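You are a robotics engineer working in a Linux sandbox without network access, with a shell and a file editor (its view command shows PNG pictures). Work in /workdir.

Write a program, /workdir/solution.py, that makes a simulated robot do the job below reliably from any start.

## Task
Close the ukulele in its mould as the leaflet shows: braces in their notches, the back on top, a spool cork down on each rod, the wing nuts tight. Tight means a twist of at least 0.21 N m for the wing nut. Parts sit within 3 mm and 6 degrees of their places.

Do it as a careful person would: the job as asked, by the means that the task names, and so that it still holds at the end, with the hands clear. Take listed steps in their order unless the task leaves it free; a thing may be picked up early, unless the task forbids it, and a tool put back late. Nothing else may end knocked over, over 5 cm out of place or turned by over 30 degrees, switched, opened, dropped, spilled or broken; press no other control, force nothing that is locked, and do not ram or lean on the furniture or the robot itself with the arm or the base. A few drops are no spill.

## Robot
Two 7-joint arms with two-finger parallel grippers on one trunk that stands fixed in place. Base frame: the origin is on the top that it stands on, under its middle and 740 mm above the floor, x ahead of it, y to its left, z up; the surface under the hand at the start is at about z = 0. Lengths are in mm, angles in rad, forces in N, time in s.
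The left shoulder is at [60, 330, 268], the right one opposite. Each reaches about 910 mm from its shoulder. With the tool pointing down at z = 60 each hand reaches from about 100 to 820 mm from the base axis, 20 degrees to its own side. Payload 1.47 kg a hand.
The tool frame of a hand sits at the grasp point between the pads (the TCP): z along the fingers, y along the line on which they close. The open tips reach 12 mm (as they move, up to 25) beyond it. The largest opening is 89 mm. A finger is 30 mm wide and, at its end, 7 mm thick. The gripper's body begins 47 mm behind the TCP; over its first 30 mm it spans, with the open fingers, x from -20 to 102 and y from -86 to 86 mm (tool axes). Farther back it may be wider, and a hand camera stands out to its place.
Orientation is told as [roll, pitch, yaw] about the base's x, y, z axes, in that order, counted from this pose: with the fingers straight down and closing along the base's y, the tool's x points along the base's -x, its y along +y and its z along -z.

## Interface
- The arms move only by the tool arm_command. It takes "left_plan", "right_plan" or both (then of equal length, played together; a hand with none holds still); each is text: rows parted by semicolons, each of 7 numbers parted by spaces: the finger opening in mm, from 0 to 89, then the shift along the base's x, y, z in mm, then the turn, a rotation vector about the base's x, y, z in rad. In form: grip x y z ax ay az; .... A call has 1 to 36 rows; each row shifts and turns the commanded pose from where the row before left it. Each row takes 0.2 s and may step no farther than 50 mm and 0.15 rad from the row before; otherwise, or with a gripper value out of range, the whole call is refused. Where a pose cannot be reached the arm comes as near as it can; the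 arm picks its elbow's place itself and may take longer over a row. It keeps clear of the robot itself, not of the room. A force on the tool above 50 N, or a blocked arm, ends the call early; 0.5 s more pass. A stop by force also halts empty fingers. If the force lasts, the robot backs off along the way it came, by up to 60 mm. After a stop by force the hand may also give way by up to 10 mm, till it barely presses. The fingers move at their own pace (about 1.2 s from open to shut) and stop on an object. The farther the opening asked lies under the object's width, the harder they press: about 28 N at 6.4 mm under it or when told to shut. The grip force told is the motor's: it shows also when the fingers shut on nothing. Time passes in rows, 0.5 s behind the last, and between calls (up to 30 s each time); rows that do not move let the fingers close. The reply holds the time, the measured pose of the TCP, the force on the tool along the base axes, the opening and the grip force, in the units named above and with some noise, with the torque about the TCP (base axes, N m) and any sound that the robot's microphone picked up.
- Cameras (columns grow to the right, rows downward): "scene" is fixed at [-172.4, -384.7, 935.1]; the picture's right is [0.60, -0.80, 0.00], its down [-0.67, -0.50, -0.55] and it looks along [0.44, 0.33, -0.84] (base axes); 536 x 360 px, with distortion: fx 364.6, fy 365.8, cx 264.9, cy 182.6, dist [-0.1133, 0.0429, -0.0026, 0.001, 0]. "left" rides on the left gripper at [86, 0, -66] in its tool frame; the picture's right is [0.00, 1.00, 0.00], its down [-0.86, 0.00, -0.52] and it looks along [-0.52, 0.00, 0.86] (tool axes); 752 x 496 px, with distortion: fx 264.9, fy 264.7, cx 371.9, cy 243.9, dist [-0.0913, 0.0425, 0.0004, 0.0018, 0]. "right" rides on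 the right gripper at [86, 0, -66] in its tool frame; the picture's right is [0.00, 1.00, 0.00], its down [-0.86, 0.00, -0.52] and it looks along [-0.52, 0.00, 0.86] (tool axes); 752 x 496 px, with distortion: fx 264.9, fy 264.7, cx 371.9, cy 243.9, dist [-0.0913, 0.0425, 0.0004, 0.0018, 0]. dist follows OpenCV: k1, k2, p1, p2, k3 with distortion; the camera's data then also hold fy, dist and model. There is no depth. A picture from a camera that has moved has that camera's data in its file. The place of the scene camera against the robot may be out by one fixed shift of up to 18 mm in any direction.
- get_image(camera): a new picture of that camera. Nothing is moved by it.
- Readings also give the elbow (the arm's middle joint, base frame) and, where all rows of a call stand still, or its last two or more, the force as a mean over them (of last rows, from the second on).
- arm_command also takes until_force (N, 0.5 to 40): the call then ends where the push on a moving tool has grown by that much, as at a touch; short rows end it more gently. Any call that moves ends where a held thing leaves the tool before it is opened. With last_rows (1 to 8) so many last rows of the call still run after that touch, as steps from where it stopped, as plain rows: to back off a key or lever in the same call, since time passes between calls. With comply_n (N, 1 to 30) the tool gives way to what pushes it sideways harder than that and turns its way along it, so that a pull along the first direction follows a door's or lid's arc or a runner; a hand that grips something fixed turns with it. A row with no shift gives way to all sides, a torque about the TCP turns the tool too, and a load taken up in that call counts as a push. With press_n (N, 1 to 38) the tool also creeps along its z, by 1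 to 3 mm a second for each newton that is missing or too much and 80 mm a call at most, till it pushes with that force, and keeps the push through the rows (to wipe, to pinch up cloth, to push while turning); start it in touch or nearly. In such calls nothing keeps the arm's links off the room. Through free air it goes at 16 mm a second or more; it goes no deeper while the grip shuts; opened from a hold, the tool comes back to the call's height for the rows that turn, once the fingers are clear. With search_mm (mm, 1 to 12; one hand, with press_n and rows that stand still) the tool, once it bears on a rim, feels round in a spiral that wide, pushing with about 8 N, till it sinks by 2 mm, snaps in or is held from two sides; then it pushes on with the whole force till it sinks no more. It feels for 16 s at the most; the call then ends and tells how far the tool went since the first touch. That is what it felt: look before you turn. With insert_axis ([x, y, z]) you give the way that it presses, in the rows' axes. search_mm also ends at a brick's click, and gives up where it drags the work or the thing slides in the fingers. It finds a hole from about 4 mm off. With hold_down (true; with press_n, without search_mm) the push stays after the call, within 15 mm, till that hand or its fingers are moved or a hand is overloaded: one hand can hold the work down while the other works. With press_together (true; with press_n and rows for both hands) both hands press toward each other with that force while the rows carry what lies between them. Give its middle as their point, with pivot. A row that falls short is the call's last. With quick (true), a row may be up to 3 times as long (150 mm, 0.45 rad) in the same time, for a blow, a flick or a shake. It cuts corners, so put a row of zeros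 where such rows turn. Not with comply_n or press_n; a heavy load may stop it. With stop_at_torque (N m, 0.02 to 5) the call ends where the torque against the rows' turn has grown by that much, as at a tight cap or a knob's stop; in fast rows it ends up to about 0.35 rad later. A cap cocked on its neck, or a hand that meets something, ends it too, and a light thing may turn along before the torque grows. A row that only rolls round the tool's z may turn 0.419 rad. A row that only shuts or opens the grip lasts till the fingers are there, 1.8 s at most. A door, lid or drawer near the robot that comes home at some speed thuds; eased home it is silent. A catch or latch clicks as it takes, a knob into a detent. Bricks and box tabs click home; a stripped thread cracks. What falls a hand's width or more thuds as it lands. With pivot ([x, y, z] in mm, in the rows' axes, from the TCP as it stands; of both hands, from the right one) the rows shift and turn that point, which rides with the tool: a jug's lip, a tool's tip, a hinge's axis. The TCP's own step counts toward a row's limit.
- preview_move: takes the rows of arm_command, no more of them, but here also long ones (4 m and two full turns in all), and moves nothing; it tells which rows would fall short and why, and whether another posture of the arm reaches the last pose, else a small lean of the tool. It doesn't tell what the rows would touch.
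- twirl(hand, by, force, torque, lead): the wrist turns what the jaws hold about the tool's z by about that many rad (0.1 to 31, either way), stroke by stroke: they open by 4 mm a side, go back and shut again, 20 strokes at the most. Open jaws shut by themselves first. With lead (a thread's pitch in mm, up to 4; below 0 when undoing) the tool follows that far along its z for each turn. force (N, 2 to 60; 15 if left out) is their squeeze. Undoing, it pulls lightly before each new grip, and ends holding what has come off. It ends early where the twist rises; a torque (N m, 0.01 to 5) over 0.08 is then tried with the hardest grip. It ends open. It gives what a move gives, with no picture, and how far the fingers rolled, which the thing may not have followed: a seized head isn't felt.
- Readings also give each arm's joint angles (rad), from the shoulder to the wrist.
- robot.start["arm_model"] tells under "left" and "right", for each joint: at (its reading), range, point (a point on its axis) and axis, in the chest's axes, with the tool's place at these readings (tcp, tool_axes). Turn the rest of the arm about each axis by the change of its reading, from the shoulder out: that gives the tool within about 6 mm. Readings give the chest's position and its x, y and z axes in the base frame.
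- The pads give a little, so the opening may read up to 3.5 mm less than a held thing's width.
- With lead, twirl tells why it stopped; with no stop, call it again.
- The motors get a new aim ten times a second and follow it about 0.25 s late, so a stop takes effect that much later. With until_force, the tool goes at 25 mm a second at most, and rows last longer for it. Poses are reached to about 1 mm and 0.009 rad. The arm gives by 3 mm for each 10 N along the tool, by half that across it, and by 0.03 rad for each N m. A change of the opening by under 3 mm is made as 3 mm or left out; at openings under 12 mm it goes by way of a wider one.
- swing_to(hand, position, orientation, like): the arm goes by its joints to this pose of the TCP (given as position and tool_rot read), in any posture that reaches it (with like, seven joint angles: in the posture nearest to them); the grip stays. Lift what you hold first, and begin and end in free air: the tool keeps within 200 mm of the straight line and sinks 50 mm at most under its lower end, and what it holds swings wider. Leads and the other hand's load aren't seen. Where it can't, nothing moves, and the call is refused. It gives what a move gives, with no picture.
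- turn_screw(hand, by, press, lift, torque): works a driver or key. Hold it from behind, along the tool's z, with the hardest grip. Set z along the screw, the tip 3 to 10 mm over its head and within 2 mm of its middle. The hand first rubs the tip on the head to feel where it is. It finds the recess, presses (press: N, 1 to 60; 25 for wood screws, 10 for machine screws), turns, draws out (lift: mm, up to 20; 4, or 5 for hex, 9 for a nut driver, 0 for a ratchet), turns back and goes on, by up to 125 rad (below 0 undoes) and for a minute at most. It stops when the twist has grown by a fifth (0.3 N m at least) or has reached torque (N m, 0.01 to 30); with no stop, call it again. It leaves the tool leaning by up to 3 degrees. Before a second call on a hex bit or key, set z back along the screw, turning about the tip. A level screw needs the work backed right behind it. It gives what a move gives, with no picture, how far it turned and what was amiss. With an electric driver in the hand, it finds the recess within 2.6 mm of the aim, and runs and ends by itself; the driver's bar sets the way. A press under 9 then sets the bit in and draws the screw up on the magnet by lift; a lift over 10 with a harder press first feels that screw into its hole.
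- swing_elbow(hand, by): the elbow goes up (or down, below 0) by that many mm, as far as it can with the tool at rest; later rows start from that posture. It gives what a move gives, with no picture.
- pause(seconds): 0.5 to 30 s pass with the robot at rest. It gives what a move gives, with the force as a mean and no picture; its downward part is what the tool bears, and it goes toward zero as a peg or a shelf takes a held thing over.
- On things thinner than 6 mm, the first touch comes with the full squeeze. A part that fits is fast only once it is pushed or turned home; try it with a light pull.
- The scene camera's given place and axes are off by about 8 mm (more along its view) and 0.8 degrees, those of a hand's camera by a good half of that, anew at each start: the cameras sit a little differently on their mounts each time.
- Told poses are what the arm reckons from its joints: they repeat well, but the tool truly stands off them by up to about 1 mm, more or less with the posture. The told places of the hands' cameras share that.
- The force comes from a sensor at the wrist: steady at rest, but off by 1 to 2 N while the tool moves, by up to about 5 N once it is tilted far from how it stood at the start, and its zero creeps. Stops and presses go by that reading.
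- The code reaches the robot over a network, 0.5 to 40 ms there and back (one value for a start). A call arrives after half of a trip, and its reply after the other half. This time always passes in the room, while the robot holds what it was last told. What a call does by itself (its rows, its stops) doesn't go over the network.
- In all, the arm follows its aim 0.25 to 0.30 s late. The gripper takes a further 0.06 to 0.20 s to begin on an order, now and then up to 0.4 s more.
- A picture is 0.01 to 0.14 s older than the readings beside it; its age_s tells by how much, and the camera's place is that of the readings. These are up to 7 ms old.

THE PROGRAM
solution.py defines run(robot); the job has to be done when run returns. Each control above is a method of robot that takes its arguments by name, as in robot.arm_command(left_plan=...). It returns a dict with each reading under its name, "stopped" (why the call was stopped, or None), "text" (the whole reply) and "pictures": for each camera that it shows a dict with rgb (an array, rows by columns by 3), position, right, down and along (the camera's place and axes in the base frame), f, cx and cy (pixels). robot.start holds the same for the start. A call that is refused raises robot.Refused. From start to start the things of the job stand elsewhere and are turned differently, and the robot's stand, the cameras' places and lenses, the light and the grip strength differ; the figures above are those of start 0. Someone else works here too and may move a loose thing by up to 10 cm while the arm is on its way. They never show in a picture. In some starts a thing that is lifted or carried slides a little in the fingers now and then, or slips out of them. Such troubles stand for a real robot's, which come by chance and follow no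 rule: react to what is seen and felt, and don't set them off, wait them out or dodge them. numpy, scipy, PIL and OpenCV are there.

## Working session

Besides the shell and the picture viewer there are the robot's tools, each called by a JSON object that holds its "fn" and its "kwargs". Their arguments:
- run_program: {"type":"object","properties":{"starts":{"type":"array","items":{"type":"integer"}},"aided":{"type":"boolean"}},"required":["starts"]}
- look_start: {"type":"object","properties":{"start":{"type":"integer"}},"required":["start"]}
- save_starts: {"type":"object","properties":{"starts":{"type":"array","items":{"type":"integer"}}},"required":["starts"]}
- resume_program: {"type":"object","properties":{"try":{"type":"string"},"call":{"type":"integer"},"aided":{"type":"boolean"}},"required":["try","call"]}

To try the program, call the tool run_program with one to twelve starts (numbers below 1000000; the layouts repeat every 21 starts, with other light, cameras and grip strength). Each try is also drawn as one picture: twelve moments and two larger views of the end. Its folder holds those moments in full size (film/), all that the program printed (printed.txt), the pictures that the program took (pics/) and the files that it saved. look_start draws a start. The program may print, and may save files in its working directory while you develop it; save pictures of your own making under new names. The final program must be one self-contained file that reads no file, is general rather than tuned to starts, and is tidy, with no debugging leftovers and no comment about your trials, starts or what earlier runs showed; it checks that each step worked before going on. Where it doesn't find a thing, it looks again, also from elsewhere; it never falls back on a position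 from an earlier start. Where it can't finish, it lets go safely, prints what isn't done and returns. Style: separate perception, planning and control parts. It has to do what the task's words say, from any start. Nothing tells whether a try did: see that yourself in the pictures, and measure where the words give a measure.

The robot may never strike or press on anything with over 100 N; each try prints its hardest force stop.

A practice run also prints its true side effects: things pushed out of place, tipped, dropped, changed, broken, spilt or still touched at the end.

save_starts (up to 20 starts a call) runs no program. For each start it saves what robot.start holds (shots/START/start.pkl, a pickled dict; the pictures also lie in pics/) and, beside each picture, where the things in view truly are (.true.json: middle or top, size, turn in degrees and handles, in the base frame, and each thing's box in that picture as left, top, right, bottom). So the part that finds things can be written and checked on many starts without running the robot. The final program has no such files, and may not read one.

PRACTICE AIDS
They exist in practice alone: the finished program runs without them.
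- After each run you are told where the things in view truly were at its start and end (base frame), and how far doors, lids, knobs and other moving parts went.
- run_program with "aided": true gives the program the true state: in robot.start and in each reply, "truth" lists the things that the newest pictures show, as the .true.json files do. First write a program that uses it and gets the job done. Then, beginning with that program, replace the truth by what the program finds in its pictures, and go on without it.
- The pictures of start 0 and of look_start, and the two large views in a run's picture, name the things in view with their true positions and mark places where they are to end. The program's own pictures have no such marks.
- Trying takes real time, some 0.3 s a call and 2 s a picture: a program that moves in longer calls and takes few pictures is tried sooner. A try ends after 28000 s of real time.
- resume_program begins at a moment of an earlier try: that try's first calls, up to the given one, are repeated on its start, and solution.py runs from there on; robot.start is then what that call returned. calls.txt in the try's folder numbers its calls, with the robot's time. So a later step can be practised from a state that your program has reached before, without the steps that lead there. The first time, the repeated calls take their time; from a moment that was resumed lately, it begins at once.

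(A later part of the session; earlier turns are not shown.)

View /workdir/v/see.png

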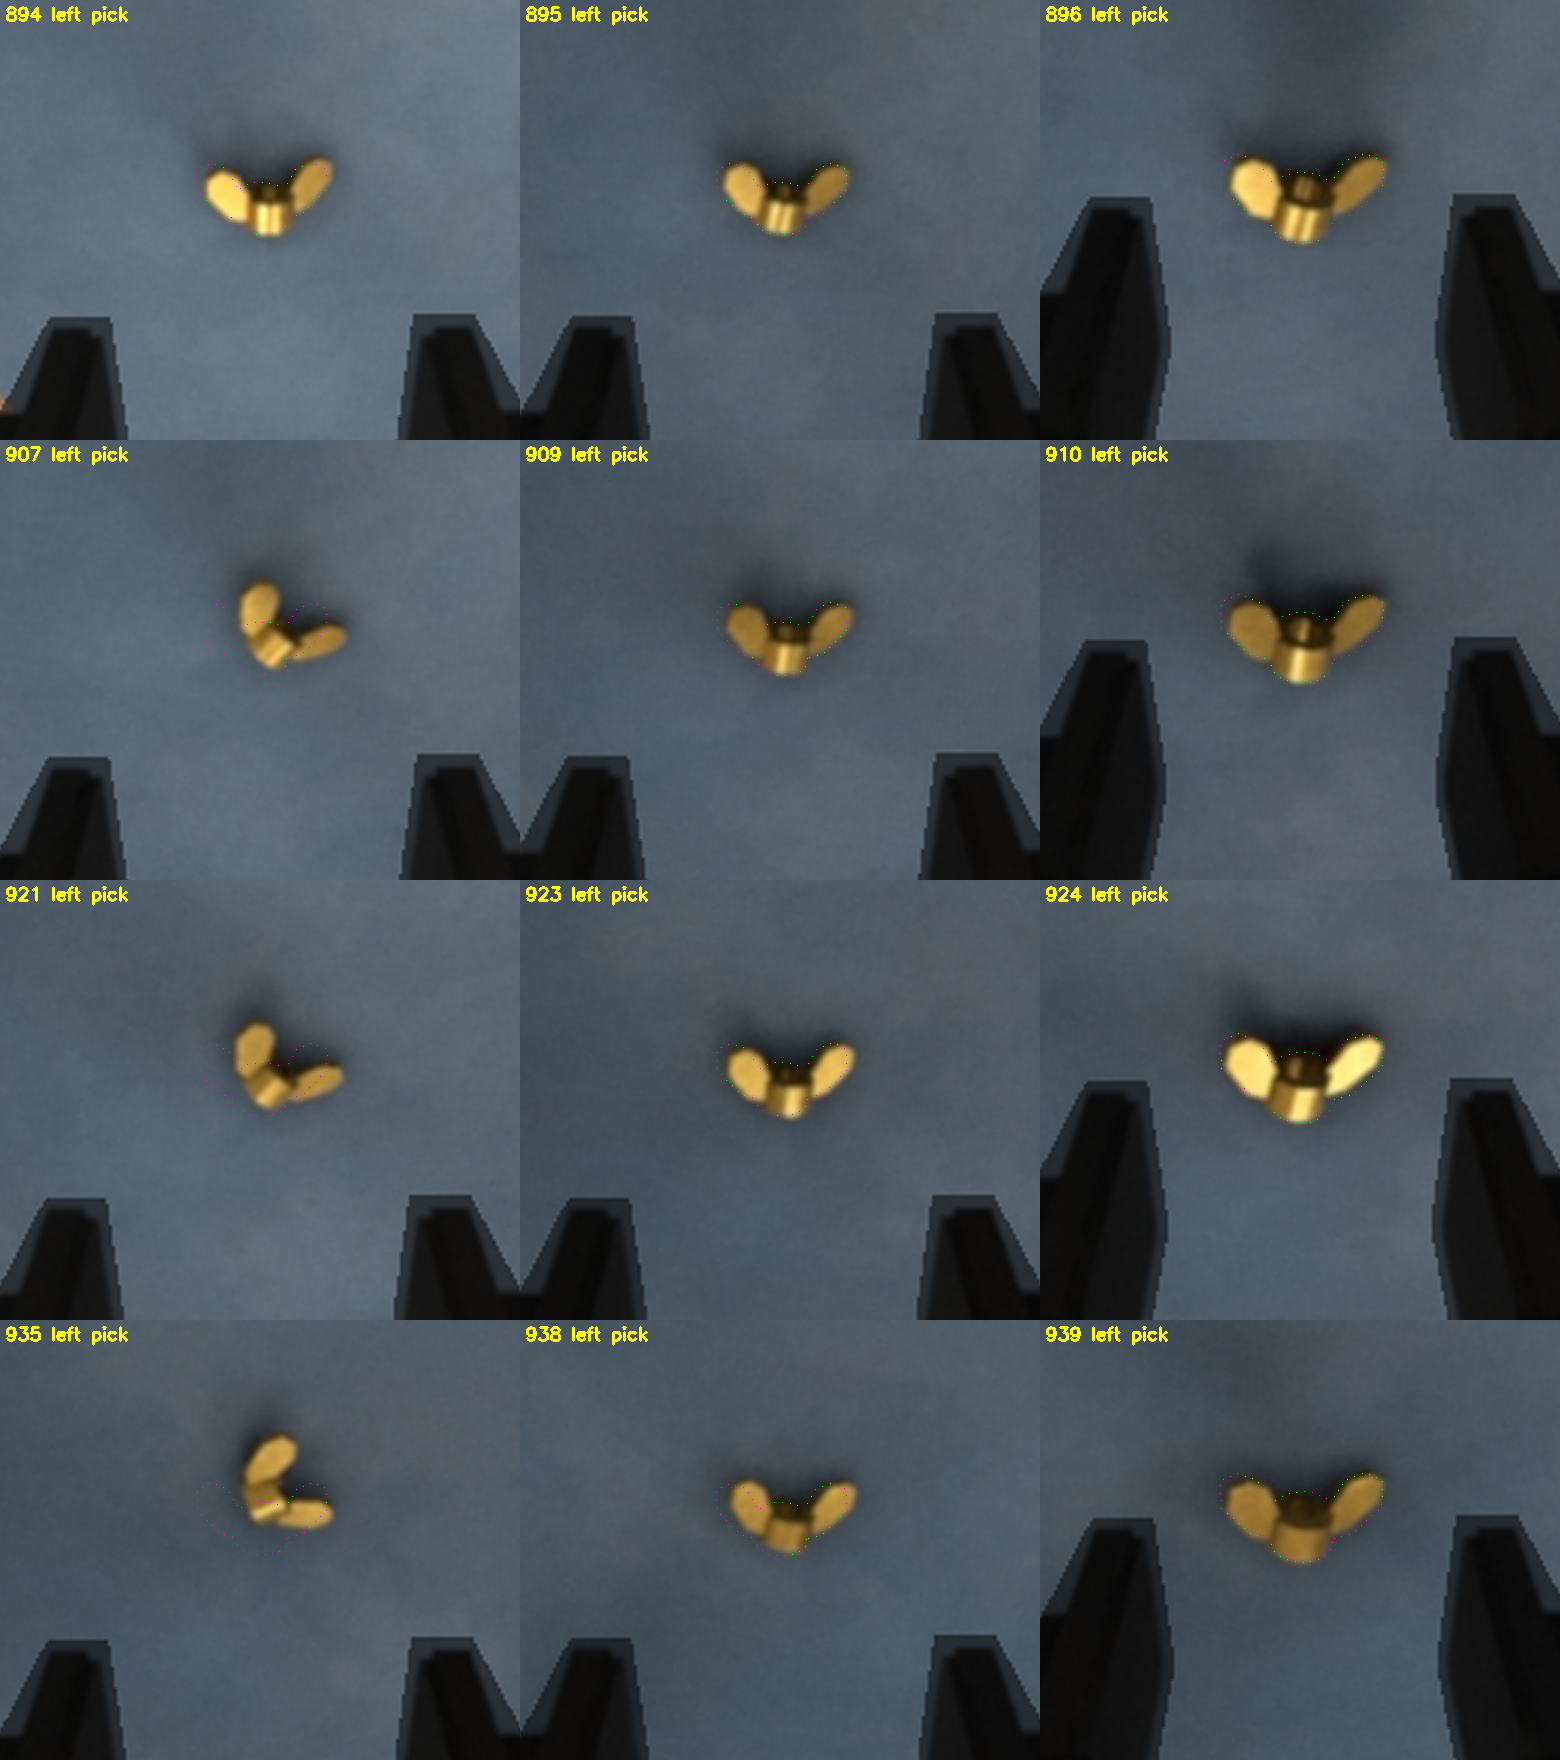

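```bash
cd /workdir; wc -l src/*.py; cat src/10_head.py src/20_robot.py src/30_things.py
```

```text
   128 src/10_head.py
   126 src/20_robot.py
   152 src/30_things.py
    17 src/35_grid.py
   202 src/40_picture.py
   213 src/50_find.py
    32 src/52_check.py
   111 src/55_bench.py
   133 src/60_space.py
    43 src/62_views.py
   119 src/64_grasps.py
   216 src/66_moves.py
   137 src/70_hand.py
   237 src/75_rig.py
   237 src/77_handling.py
   114 src/80_job.py
  2217 total
"""Close the ukulele in its mould: braces, back, clamp spools, wing nuts.

Lengths are in mm and angles in rad. A pose is a 4 x 4 matrix in the robot's base frame.
The file has five parts: geometry, models, perception, planning and control.
"""
import copy
import functools
import itertools
import math
from dataclasses import dataclass, field, replace

import cv2
import numpy as np
from scipy.interpolate import CubicSpline
from scipy.ndimage import gaussian_filter1d
from scipy.sparse.csgraph import dijkstra
from scipy.spatial.transform import Rotation

# ======================================================================================
# Geometry
# ======================================================================================

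X, Y, Z = np.eye(3)
POINTING_DOWN = np.diag([-1.0, 1.0, -1.0, 1.0])


def dot(a, b):
    return (a * b).sum(-1)


def norm(v):
    return np.linalg.norm(v, axis=-1)


def unit(v):
    return v / np.maximum(norm(v), 1e-9)[..., None]


def wrap(angle, period=2 * math.pi):
    return (angle + period / 2) % period - period / 2


def spin(axis, angle):
    """Rotation matrices about one unit axis, for an array of angles."""
    x, y, z = axis
    k = np.array([[0, -z, y], [z, 0, -x], [-y, x, 0.0]])
    angle = np.asarray(angle, float)[..., None, None]
    return np.eye(3) + np.sin(angle) * k + (1 - np.cos(angle)) * (k @ k)


def rotate(R, v):
    return (R @ np.asarray(v, float)[..., None])[..., 0]


def transposed(R):
    return np.swapaxes(R, -1, -2)


def angle_about(axis, a, b):
    """The turn about the axis that brings a toward b."""
    return np.arctan2(dot(np.cross(a, b), axis), dot(a, b) - dot(a, axis) * dot(b, axis))


def triad(a, b):
    """Axes with the first one along a and the second one toward b."""
    a, c = unit(a), unit(np.cross(a, b))
    return np.stack([a, np.cross(c, a), c], -1)


def pose(position=(0, 0, 0), R=np.eye(3)):
    T = np.eye(4)
    T[:3, :3], T[:3, 3] = R, position
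    return T


def shift(x=0.0, y=0.0, z=0.0):
    return pose((x, y, z))


def turn(axis, angle):
    return pose(R=spin(axis, angle))


def twist(values):
    """The pose for a shift and a rotation vector."""
    return pose(values[:3], cv2.Rodrigues(np.array(values[3:], float))[0])


def inverse(T):
    return pose(-T[:3, :3].T @ T[:3, 3], T[:3, :3].T)


def carry(T, points):
    return np.asarray(points, float) @ T[:3, :3].T + T[:3, 3]


def place(T):
    return T[:3, 3]


def heading(T):
    return math.atan2(T[1, 0], T[0, 0])


def difference(A, B):
    """The shift and the rotation vector, in base axes, that lead from pose A to pose B."""
    return place(B) - place(A), Rotation.from_matrix(B[:3, :3] @ A[:3, :3].T).as_rotvec()


def is_like(A, B, distance, angle):
    offset, rotation = difference(A, B)
    return norm(offset) < distance and norm(rotation) < angle


def tool_pose(position, yaw=0.0, pitch=0.0, roll=0.0):
    """The tool pointing down, then rolled, pitched (camera upward) and turned."""
    return pose(position) @ turn(Z, yaw) @ turn(Y, pitch) @ turn(X, roll) @ POINTING_DOWN


def circle(radius, z=0.0, count=24):
    a = np.arange(count) * 2 * math.pi / count
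    return np.stack([radius * np.cos(a), radius * np.sin(a), np.full(count, float(z))], -1)


def corners(xs, ys, zs):
    return np.array(list(itertools.product(xs, ys, zs)), float)


# ======================================================================================
# Models: the robot
# ======================================================================================

# Balls that cover the right arm with all joints at zero: link, place from the shoulder, radius.
ARM_BALLS = np.array([
    (0, 0, 0, -250, 62), (0, 0, 0, -205, 56), (0, 0, 0, -160, 52), (0, 0, 0, -110, 52),
    (1, 0, 0, -55, 52), (1, 0, 0, 0, 55), (1, 0, 45, 0, 52),
    (2, 0, 85, 0, 50), (2, 0, 85, 55, 45), (2, 0, 60, 105, 45), (2, 0, 10, 145, 48),
    (3, 0, 0, 200, 48), (3, 20, 0, 250, 48), (3, 52, 0, 293, 50), (3, 52, -40, 293, 48),
    (4, 52, -75, 293, 45), (4, 15, -75, 340, 42), (4, -20, -45, 385, 42), (4, -25, 0, 425, 45),
    (5, -25, 0, 480, 42), (5, -25, -20, 530, 42), (5, -25, -55, 580, 36), (5, -25, -60, 635, 40),
    (6, -25, 0, 635, 42), (6, -65, 0, 635, 42), (6, -101, 0, 635, 44), (6, -101, 0, 690, 40)], float)
FIXED_BALLS = 6
CAMERA_POST = np.array([(0, 0, z, 48) for z in range(20, 120, 30)]
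                       + [(0, 0, z, 36) for z in range(140, 900, 35)], float)
CAMERA_IN_TOOL = shift(86.4, 0, -66.2) @ turn(Y, -0.543) @ turn(Z, math.pi / 2)
FULLY_OPEN = 88.0
BLADE = 6.0  # the balls up to this radius are those of the fingers' blades


def finger_reach(opening):
    """How far the finger tips stand beyond the TCP: they swing on parallel links."""
    return 12 + math.sqrt(55 ** 2 - (35.465 - (88.9 - opening) / 2) ** 2) - 42.04


def finger_box(opening, side):
    """The corners of one finger's blade in the tool frame."""
    tip, inner = finger_reach(opening), opening / 2
    return np.vstack([corners((-15, 15), (inner, inner + 7), (tip,)),
                      corners((-15, 15), (inner, inner + 12), (tip - 42,))]) * (1, side, 1)


@functools.lru_cache(200)
def tool_balls(opening):
    """Balls (x, y, z, radius) that cover the gripper and its camera, in the tool frame."""
    tip, inner = finger_reach(opening), opening / 2
    half = [(x, inner + y, tip, 0) for x in (-15, -5, 5, 15) for y in (0, 7)]
    half += [(x, inner + r, tip - back, r) for x in (-11, 0, 11) for back, r in ((11, 4.5), (23, 5.5), (35, 6))]
    half += [(0, inner + 10, tip - 50, 17), (0, inner + 24, tip - 60, 12), (0, inner + 37, tip - 70, 12)]
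    half += [(x, y, -57, 14) for x in (-15, 15) for y in (13, 38)]
    half += [(0, 24, -80, 33), (0, 18, -110, 38), (0, 8, -140, 41), (-44, 6, -92, 17), (-44, 6, -112, 17),
             (87, 8, -73, 20), (96, 8, -82, 20)]
    half = np.array(half, float)
    return np.vstack([half, half * (1, -1, 1, 1), [(0, 0, -175, 39), (58, 0, -108, 16)]])


OPEN_TOOL = tool_balls(FULLY_OPEN)


def carry_balls(T, balls):
    return np.c_[carry(T, balls[:, :3]), balls[:, 3]]


class Arm:
    """Forward and inverse kinematics of one arm, and the balls that cover it."""

    def __init__(self, model, chest, mirrored):
        self.limits = np.array(model['range'])
        self.limits[5, 0] = 0.05  # the wrist is never flipped
        self.axes = unit(rotate(chest[:3, :3], model['axis']))
        self.points = carry(chest, model['point'])
        links = self.links(-np.array(model['at']))
        self.tool = links[7] @ chest @ pose(model['tcp'], np.array(model['tool_axes']).T)
        self.axes = rotate(links[1:, :3, :3], self.axes)
        self.points = rotate(links[1:, :3, :3], self.points) + links[1:, :3, 3]
        self.roll_sign = np.sign(self.axes[6] @ self.tool[:3, 2])
        self.ball_links = ARM_BALLS[:, 0].astype(int)
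        self.ball_places = ARM_BALLS[:, 1:4] * (1, -1 if mirrored else 1, 1) + self.points[0]

    def links(self, q):
        """How the foot and the seven links are displaced at the joint angles q."""
        q = np.asarray(q, float)
        T = np.tile(np.eye(4), q.shape[:-1] + (8, 1, 1))
        for j in range(7):
            R = spin(self.axes[j], q[..., j])
            T[..., j + 1, :3, :3], T[..., j + 1, :3, 3] = R, self.points[j] - rotate(R, self.points[j])
            T[..., j + 1, :, :] = T[..., j, :, :] @ T[..., j + 1, :, :]
        return T

    def forward(self, q):
        return self.links(q)[..., 7, :, :] @ self.tool

    def balls(self, q):
        """The middles of the arm's balls and the tool's pose at the joint angles q."""
        links = self.links(q)
        T = links[..., self.ball_links, :, :]
        return rotate(T[..., :3, :3], self.ball_places) + T[..., :3, 3], links[..., 7, :, :] @ self.tool

    def all_balls(self, q, on_tool):
        middles, T = self.balls(q)
        return np.vstack([np.c_[middles, ARM_BALLS[:, 4]], carry_balls(T, on_tool)])

    def postures(self, T, step=0.04, margin=0.13):
        """All joint angles that reach the pose T, in closed form for each angle of the last joint."""
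        ax, pt = self.axes, self.points
        q7 = np.arange(self.limits[6, 0] + margin, self.limits[6, 1] - margin, step)
        last = T @ inverse(self.tool)
        R7 = last[:3, :3]
        R6 = R7 @ spin(ax[6], -q7)
        reach = carry(last, pt[6]) + R6 @ (pt[4] - pt[6]) - pt[0]
        upper, fore = pt[0] - pt[3], pt[4] - pt[3]
        bend = (upper @ upper + fore @ fore - dot(reach, reach)) / (2 * norm(upper) * norm(fore))
        found = []
        with np.errstate(invalid='ignore', divide='ignore'):
            q4 = (angle_about(ax[3], fore, upper) - np.arccos(bend) + 1.0) % (2 * math.pi) - 1.0
            R4 = spin(ax[3], q4)
            reach0, forearm0, wrist, a = R4 @ fore - upper, R4 @ ax[4], R6 @ ax[5], unit(reach)
            along, slant = dot(unit(reach0), forearm0), dot(a, wrist)
            b = unit(wrist - slant[:, None] * a)
            across = -along * slant / np.sqrt(1 - slant ** 2)
            rest = np.sqrt(1 - along ** 2 - across ** 2)
            for side in (1, -1):
                forearm = along[:, None] * a + across[:, None] * b + side * rest[:, None] * np.cross(a, b)
                R3 = triad(reach, forearm) @ transposed(triad(reach0, forearm0))
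                q5 = angle_about(ax[4], ax[5], rotate(transposed(R3 @ R4), wrist))
                q6 = angle_about(ax[5], ax[6], rotate(transposed(R3 @ R4 @ spin(ax[4], q5)), R7 @ ax[6]))
                for lean in (1, -1):
                    q2 = lean * np.arccos(np.clip(dot(R3 @ ax[2], ax[2]), -1, 1))
                    q1 = angle_about(ax[0], spin(ax[1], q2) @ ax[2], R3 @ ax[2])
                    q3 = angle_about(ax[2], ax[1], rotate(transposed(spin(ax[0], q1) @ spin(ax[1], q2)), R3 @ ax[1]))
                    found.append(np.stack([q1, q2, q3, q4, q5, q6, q7], -1))
            q = np.concatenate(found)
            return q[((q > self.limits[:, 0] + margin) & (q < self.limits[:, 1] - margin)).all(1)]


# ======================================================================================
# Models: the mould and the parts
# ======================================================================================

# Weights on the logarithms of red, green and blue.
WARM = np.array([1.0, 0.0, -1.0])
YELLOW = np.array([-0.7, 2.8, -2.1])
OLIVE = np.array([-1.6, 4.0, -2.4])
RED = np.array([2.0, -2.0, 0.0])
BRIGHT = np.array([0.0, 1.0, 0.0])


@dataclass
class Shape:
    """What a thing shows: convex solids, and closed flat lines (clockwise from above), each with
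    the tint in which its inside stands out. Covers are solids that only hide the others."""
    solids: list
    tint: np.ndarray
    lines: list = field(default_factory=list)
    covers: list = field(default_factory=list)


def fingers(opening):
    """The ends of the fingers in the tool frame, with the rest of them as covers."""
    end = np.vstack([corners((-15.7, 15.7), (0.7, 6.9), (-1.9, -18)), corners((-13.8, 13.8), (0.15,), (-1, -22))])
    rest = corners((-20, 20), (-4, 14), (-19, -40))
    end, rest = ([(solid + (0, opening / 2, finger_reach(opening))) * (1, side, 1) for side in (1, -1)]
                 for solid in (end, rest))
    return Shape(end, -BRIGHT, covers=rest)


def body_line(outward, z):
    """The ukulele's outline, so far outside its lining; y points to the neck."""
    degrees = [0, 12, 22, 30, 38, 46, 54, 62, 70, 78, 88, 100, 112, 122, 132, 142, 154, 166, 180]
    radii = [116.8, 117.1, 115.6, 109.3, 95.7, 75.6, 59.7, 52.4, 49.2, 48.4, 50.1, 56.7, 72.0, 88.7, 102.7,
             112.7, 117.1, 117.1, 116.8]
    a = np.arange(-180, 180, 3.0)
    radius = CubicSpline(degrees, radii, bc_type='clamped')(abs(a))
    line = np.stack([radius * np.sin(np.radians(a)), radius * np.cos(np.radians(a)), np.full(len(a), z)], -1)
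    return line + outward * np.cross(Z, unit(np.roll(line, -1, 0) - np.roll(line, 1, 0)))


def cylinder(radius, low, high):
    return np.vstack([circle(radius, low), circle(radius, high)])


def wing(side):
    profile = [(6.5, 1.8), (10.7, 3.3), (16.3, 10), (16.3, 15), (12.8, 16.8), (8.8, 15), (5.5, 8.5)]
    return np.array([(side * x, y, z) for x, z in profile for y in (-1.3, 1.3)])


BOARD_TOP, BODY_FLOOR, RIM, ROD_TIP = 14.0, 16.0, 69.5, 97.0
BOARD = corners((-112, 112), (-155, 155), (0, BOARD_TOP))
RODS = np.array([(72.3, 78.3), (-72.3, 78.3), (90.7, -55.3), (-90.7, -55.3), (0, -131.2)])
MOULD_FITTINGS = ([(circle(8) + (*rod, 0), RIM) for rod in RODS] + [(circle(4) + (*rod, 0), ROD_TIP) for rod in RODS]
                  + [(np.array([(-18, a, 0), (-18, b, 0), (18, b, 0), (18, a, 0)]), RIM) for a, b in ((100, 116), (-116, -106))])
MOULD = Shape([BOARD], WARM,
              [(body_line(0, RIM), BRIGHT), (circle(22, 16)[::-1] + (0, 41, 0), -BRIGHT)],
              [np.vstack([body_line(3, BOARD_TOP), body_line(3, RIM)])])
LEAFLET_GROUND, LEAFLET_SLOPE = corners((112, 300), (-265, 265), (0,)), 1.9


@dataclass(eq=False)
class Kind:
    """A kind of part. Its colour is given against the mat's, as ranges of warmth, green and light.
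    Its rests are the poses in which it can lie on a flat top, the upright one first, each with
    how much better it has to fit a picture than the others to be believed."""
    name: str
    shape: Shape
    colour: tuple
    rests: list
    doubts: tuple = (0,)
    count: int = 1

    @property
    def points(self):
        return np.vstack(self.shape.solids + self.shape.covers + [line for line, _ in self.shape.lines])

    @property
    def length(self):
        return np.ptp(self.points[:, 0])


def brace(name, length):
    face = np.array([(-1, -1), (-1, 1), (1, 1), (1, -1)]) * (length / 2, 1)
    faces = [carry(turn(X, k * math.pi / 2), np.c_[face * (1, wide), np.full(4, high)])
             for k, (wide, high) in enumerate([(3.5, 6.5), (6.5, 3.5)] * 2)]
    shape = Shape([corners((-length / 2, length / 2), (-3.5, 3.5), (-6.5, 6.5))], OLIVE, [(f, BRIGHT) for f in faces])
    return Kind(name, shape, ((0.4, 0.9), (0.0, 0.13), (0.36, 2)),
                [shift(z=6.5), shift(z=3.5) @ turn(X, math.pi / 2)], (0, 0.03))


def nut_on_its_side(tilt, roll=0.0):
    T = turn(X, math.radians(tilt)) @ turn(Z, math.radians(roll)) @ shift(z=-8.5)
    return shift(z=-carry(T, cylinder(6.5, 0, 8.3))[:, 2].min()) @ T


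HANDLE = corners((-11, 11), (-33.5, 16.5), (2.5, 27))
BRACES = [brace('long brace', 149), brace('middle brace', 113), brace('short brace', 87)]
BACK = Kind('back', Shape([], WARM, [(body_line(4, 2.5), RED)], [HANDLE]),
            ((0.6, 1.5), (-0.3, -0.06), (-1, 0.5)), [shift()])
SPOOL = Kind('spool', Shape([cylinder(19, -9, 9)], WARM, [(circle(3.6, 9)[::-1], -BRIGHT), (circle(3.6, -9), -BRIGHT)]),
             ((0.78, 1.4), (-0.05, 0.11), (-0.7, 0.7)),
             [shift(z=9), shift(z=18.5) @ turn(X, math.pi / 2)], (0, 0.1), 5)
NUT = Kind('wing nut', Shape([cylinder(6.5, 0, 8.3), wing(1), wing(-1)], (WARM + YELLOW) / 2),
           ((0.55, 2), (0.11, 0.6), (-1, 2)),
           [shift()] + [nut_on_its_side(*angles) for angles in ((90, 0), (121, 0), (90, 19), (90, -19))],
           (0.03, 0, 0.02, 0.02, 0.02), 5)
UPRIGHT, LYING, TIPPED = range(3)  # a nut is tipped when it rests on both wing tips; beyond that, it rests on one
BRACE_REST = Kind('brace rest', Shape([corners((-207.5, 207.5), (-13, 13), (0, 4))], WARM, [],
                                      [corners((-190, 190), (-10.5, 10.5), (4, 8))]),
                  ((0.7, 1.4), (-0.06, 0.1), (-0.3, 0.7)), [shift()])


@dataclass(eq=False)
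class Part:
    """A part that was seen: where, in which of its rests, and how surely (0 to 1)."""
    kind: Kind
    pose: np.ndarray
    rest: int = 0
    belief: float = 0.0

    @property
    def points(self):
        return carry(self.pose, self.kind.points)

    @property
    def spot(self):
        """The frame on the top under it, with x along the part's own x."""
        return self.pose @ inverse(self.kind.rests[self.rest])


@dataclass(eq=False)
class Seat:
    """Where a part belongs, in the mould's frame; the turns that it may have there; and how far
    above that place it begins to enter."""
    kind: Kind
    pose: np.ndarray
    yaws: np.ndarray
    entry: float
    part: Part = None
    done: bool = False


def seats_by_step():
    any_yaw = np.radians(range(0, 360, 30))
    return [[Seat(kind, shift(0, y, 63.5), np.radians((0, 180)), 13) for kind, y in zip(BRACES, (-59.7, 74.6, 21.6))],
            [Seat(BACK, shift(z=70.3), np.zeros(1), 27)],
            [Seat(SPOOL, shift(*rod, 82), any_yaw, 24) for rod in RODS],
            [Seat(NUT, shift(*rod, ROD_TIP), any_yaw, 0) for rod in RODS]]
```

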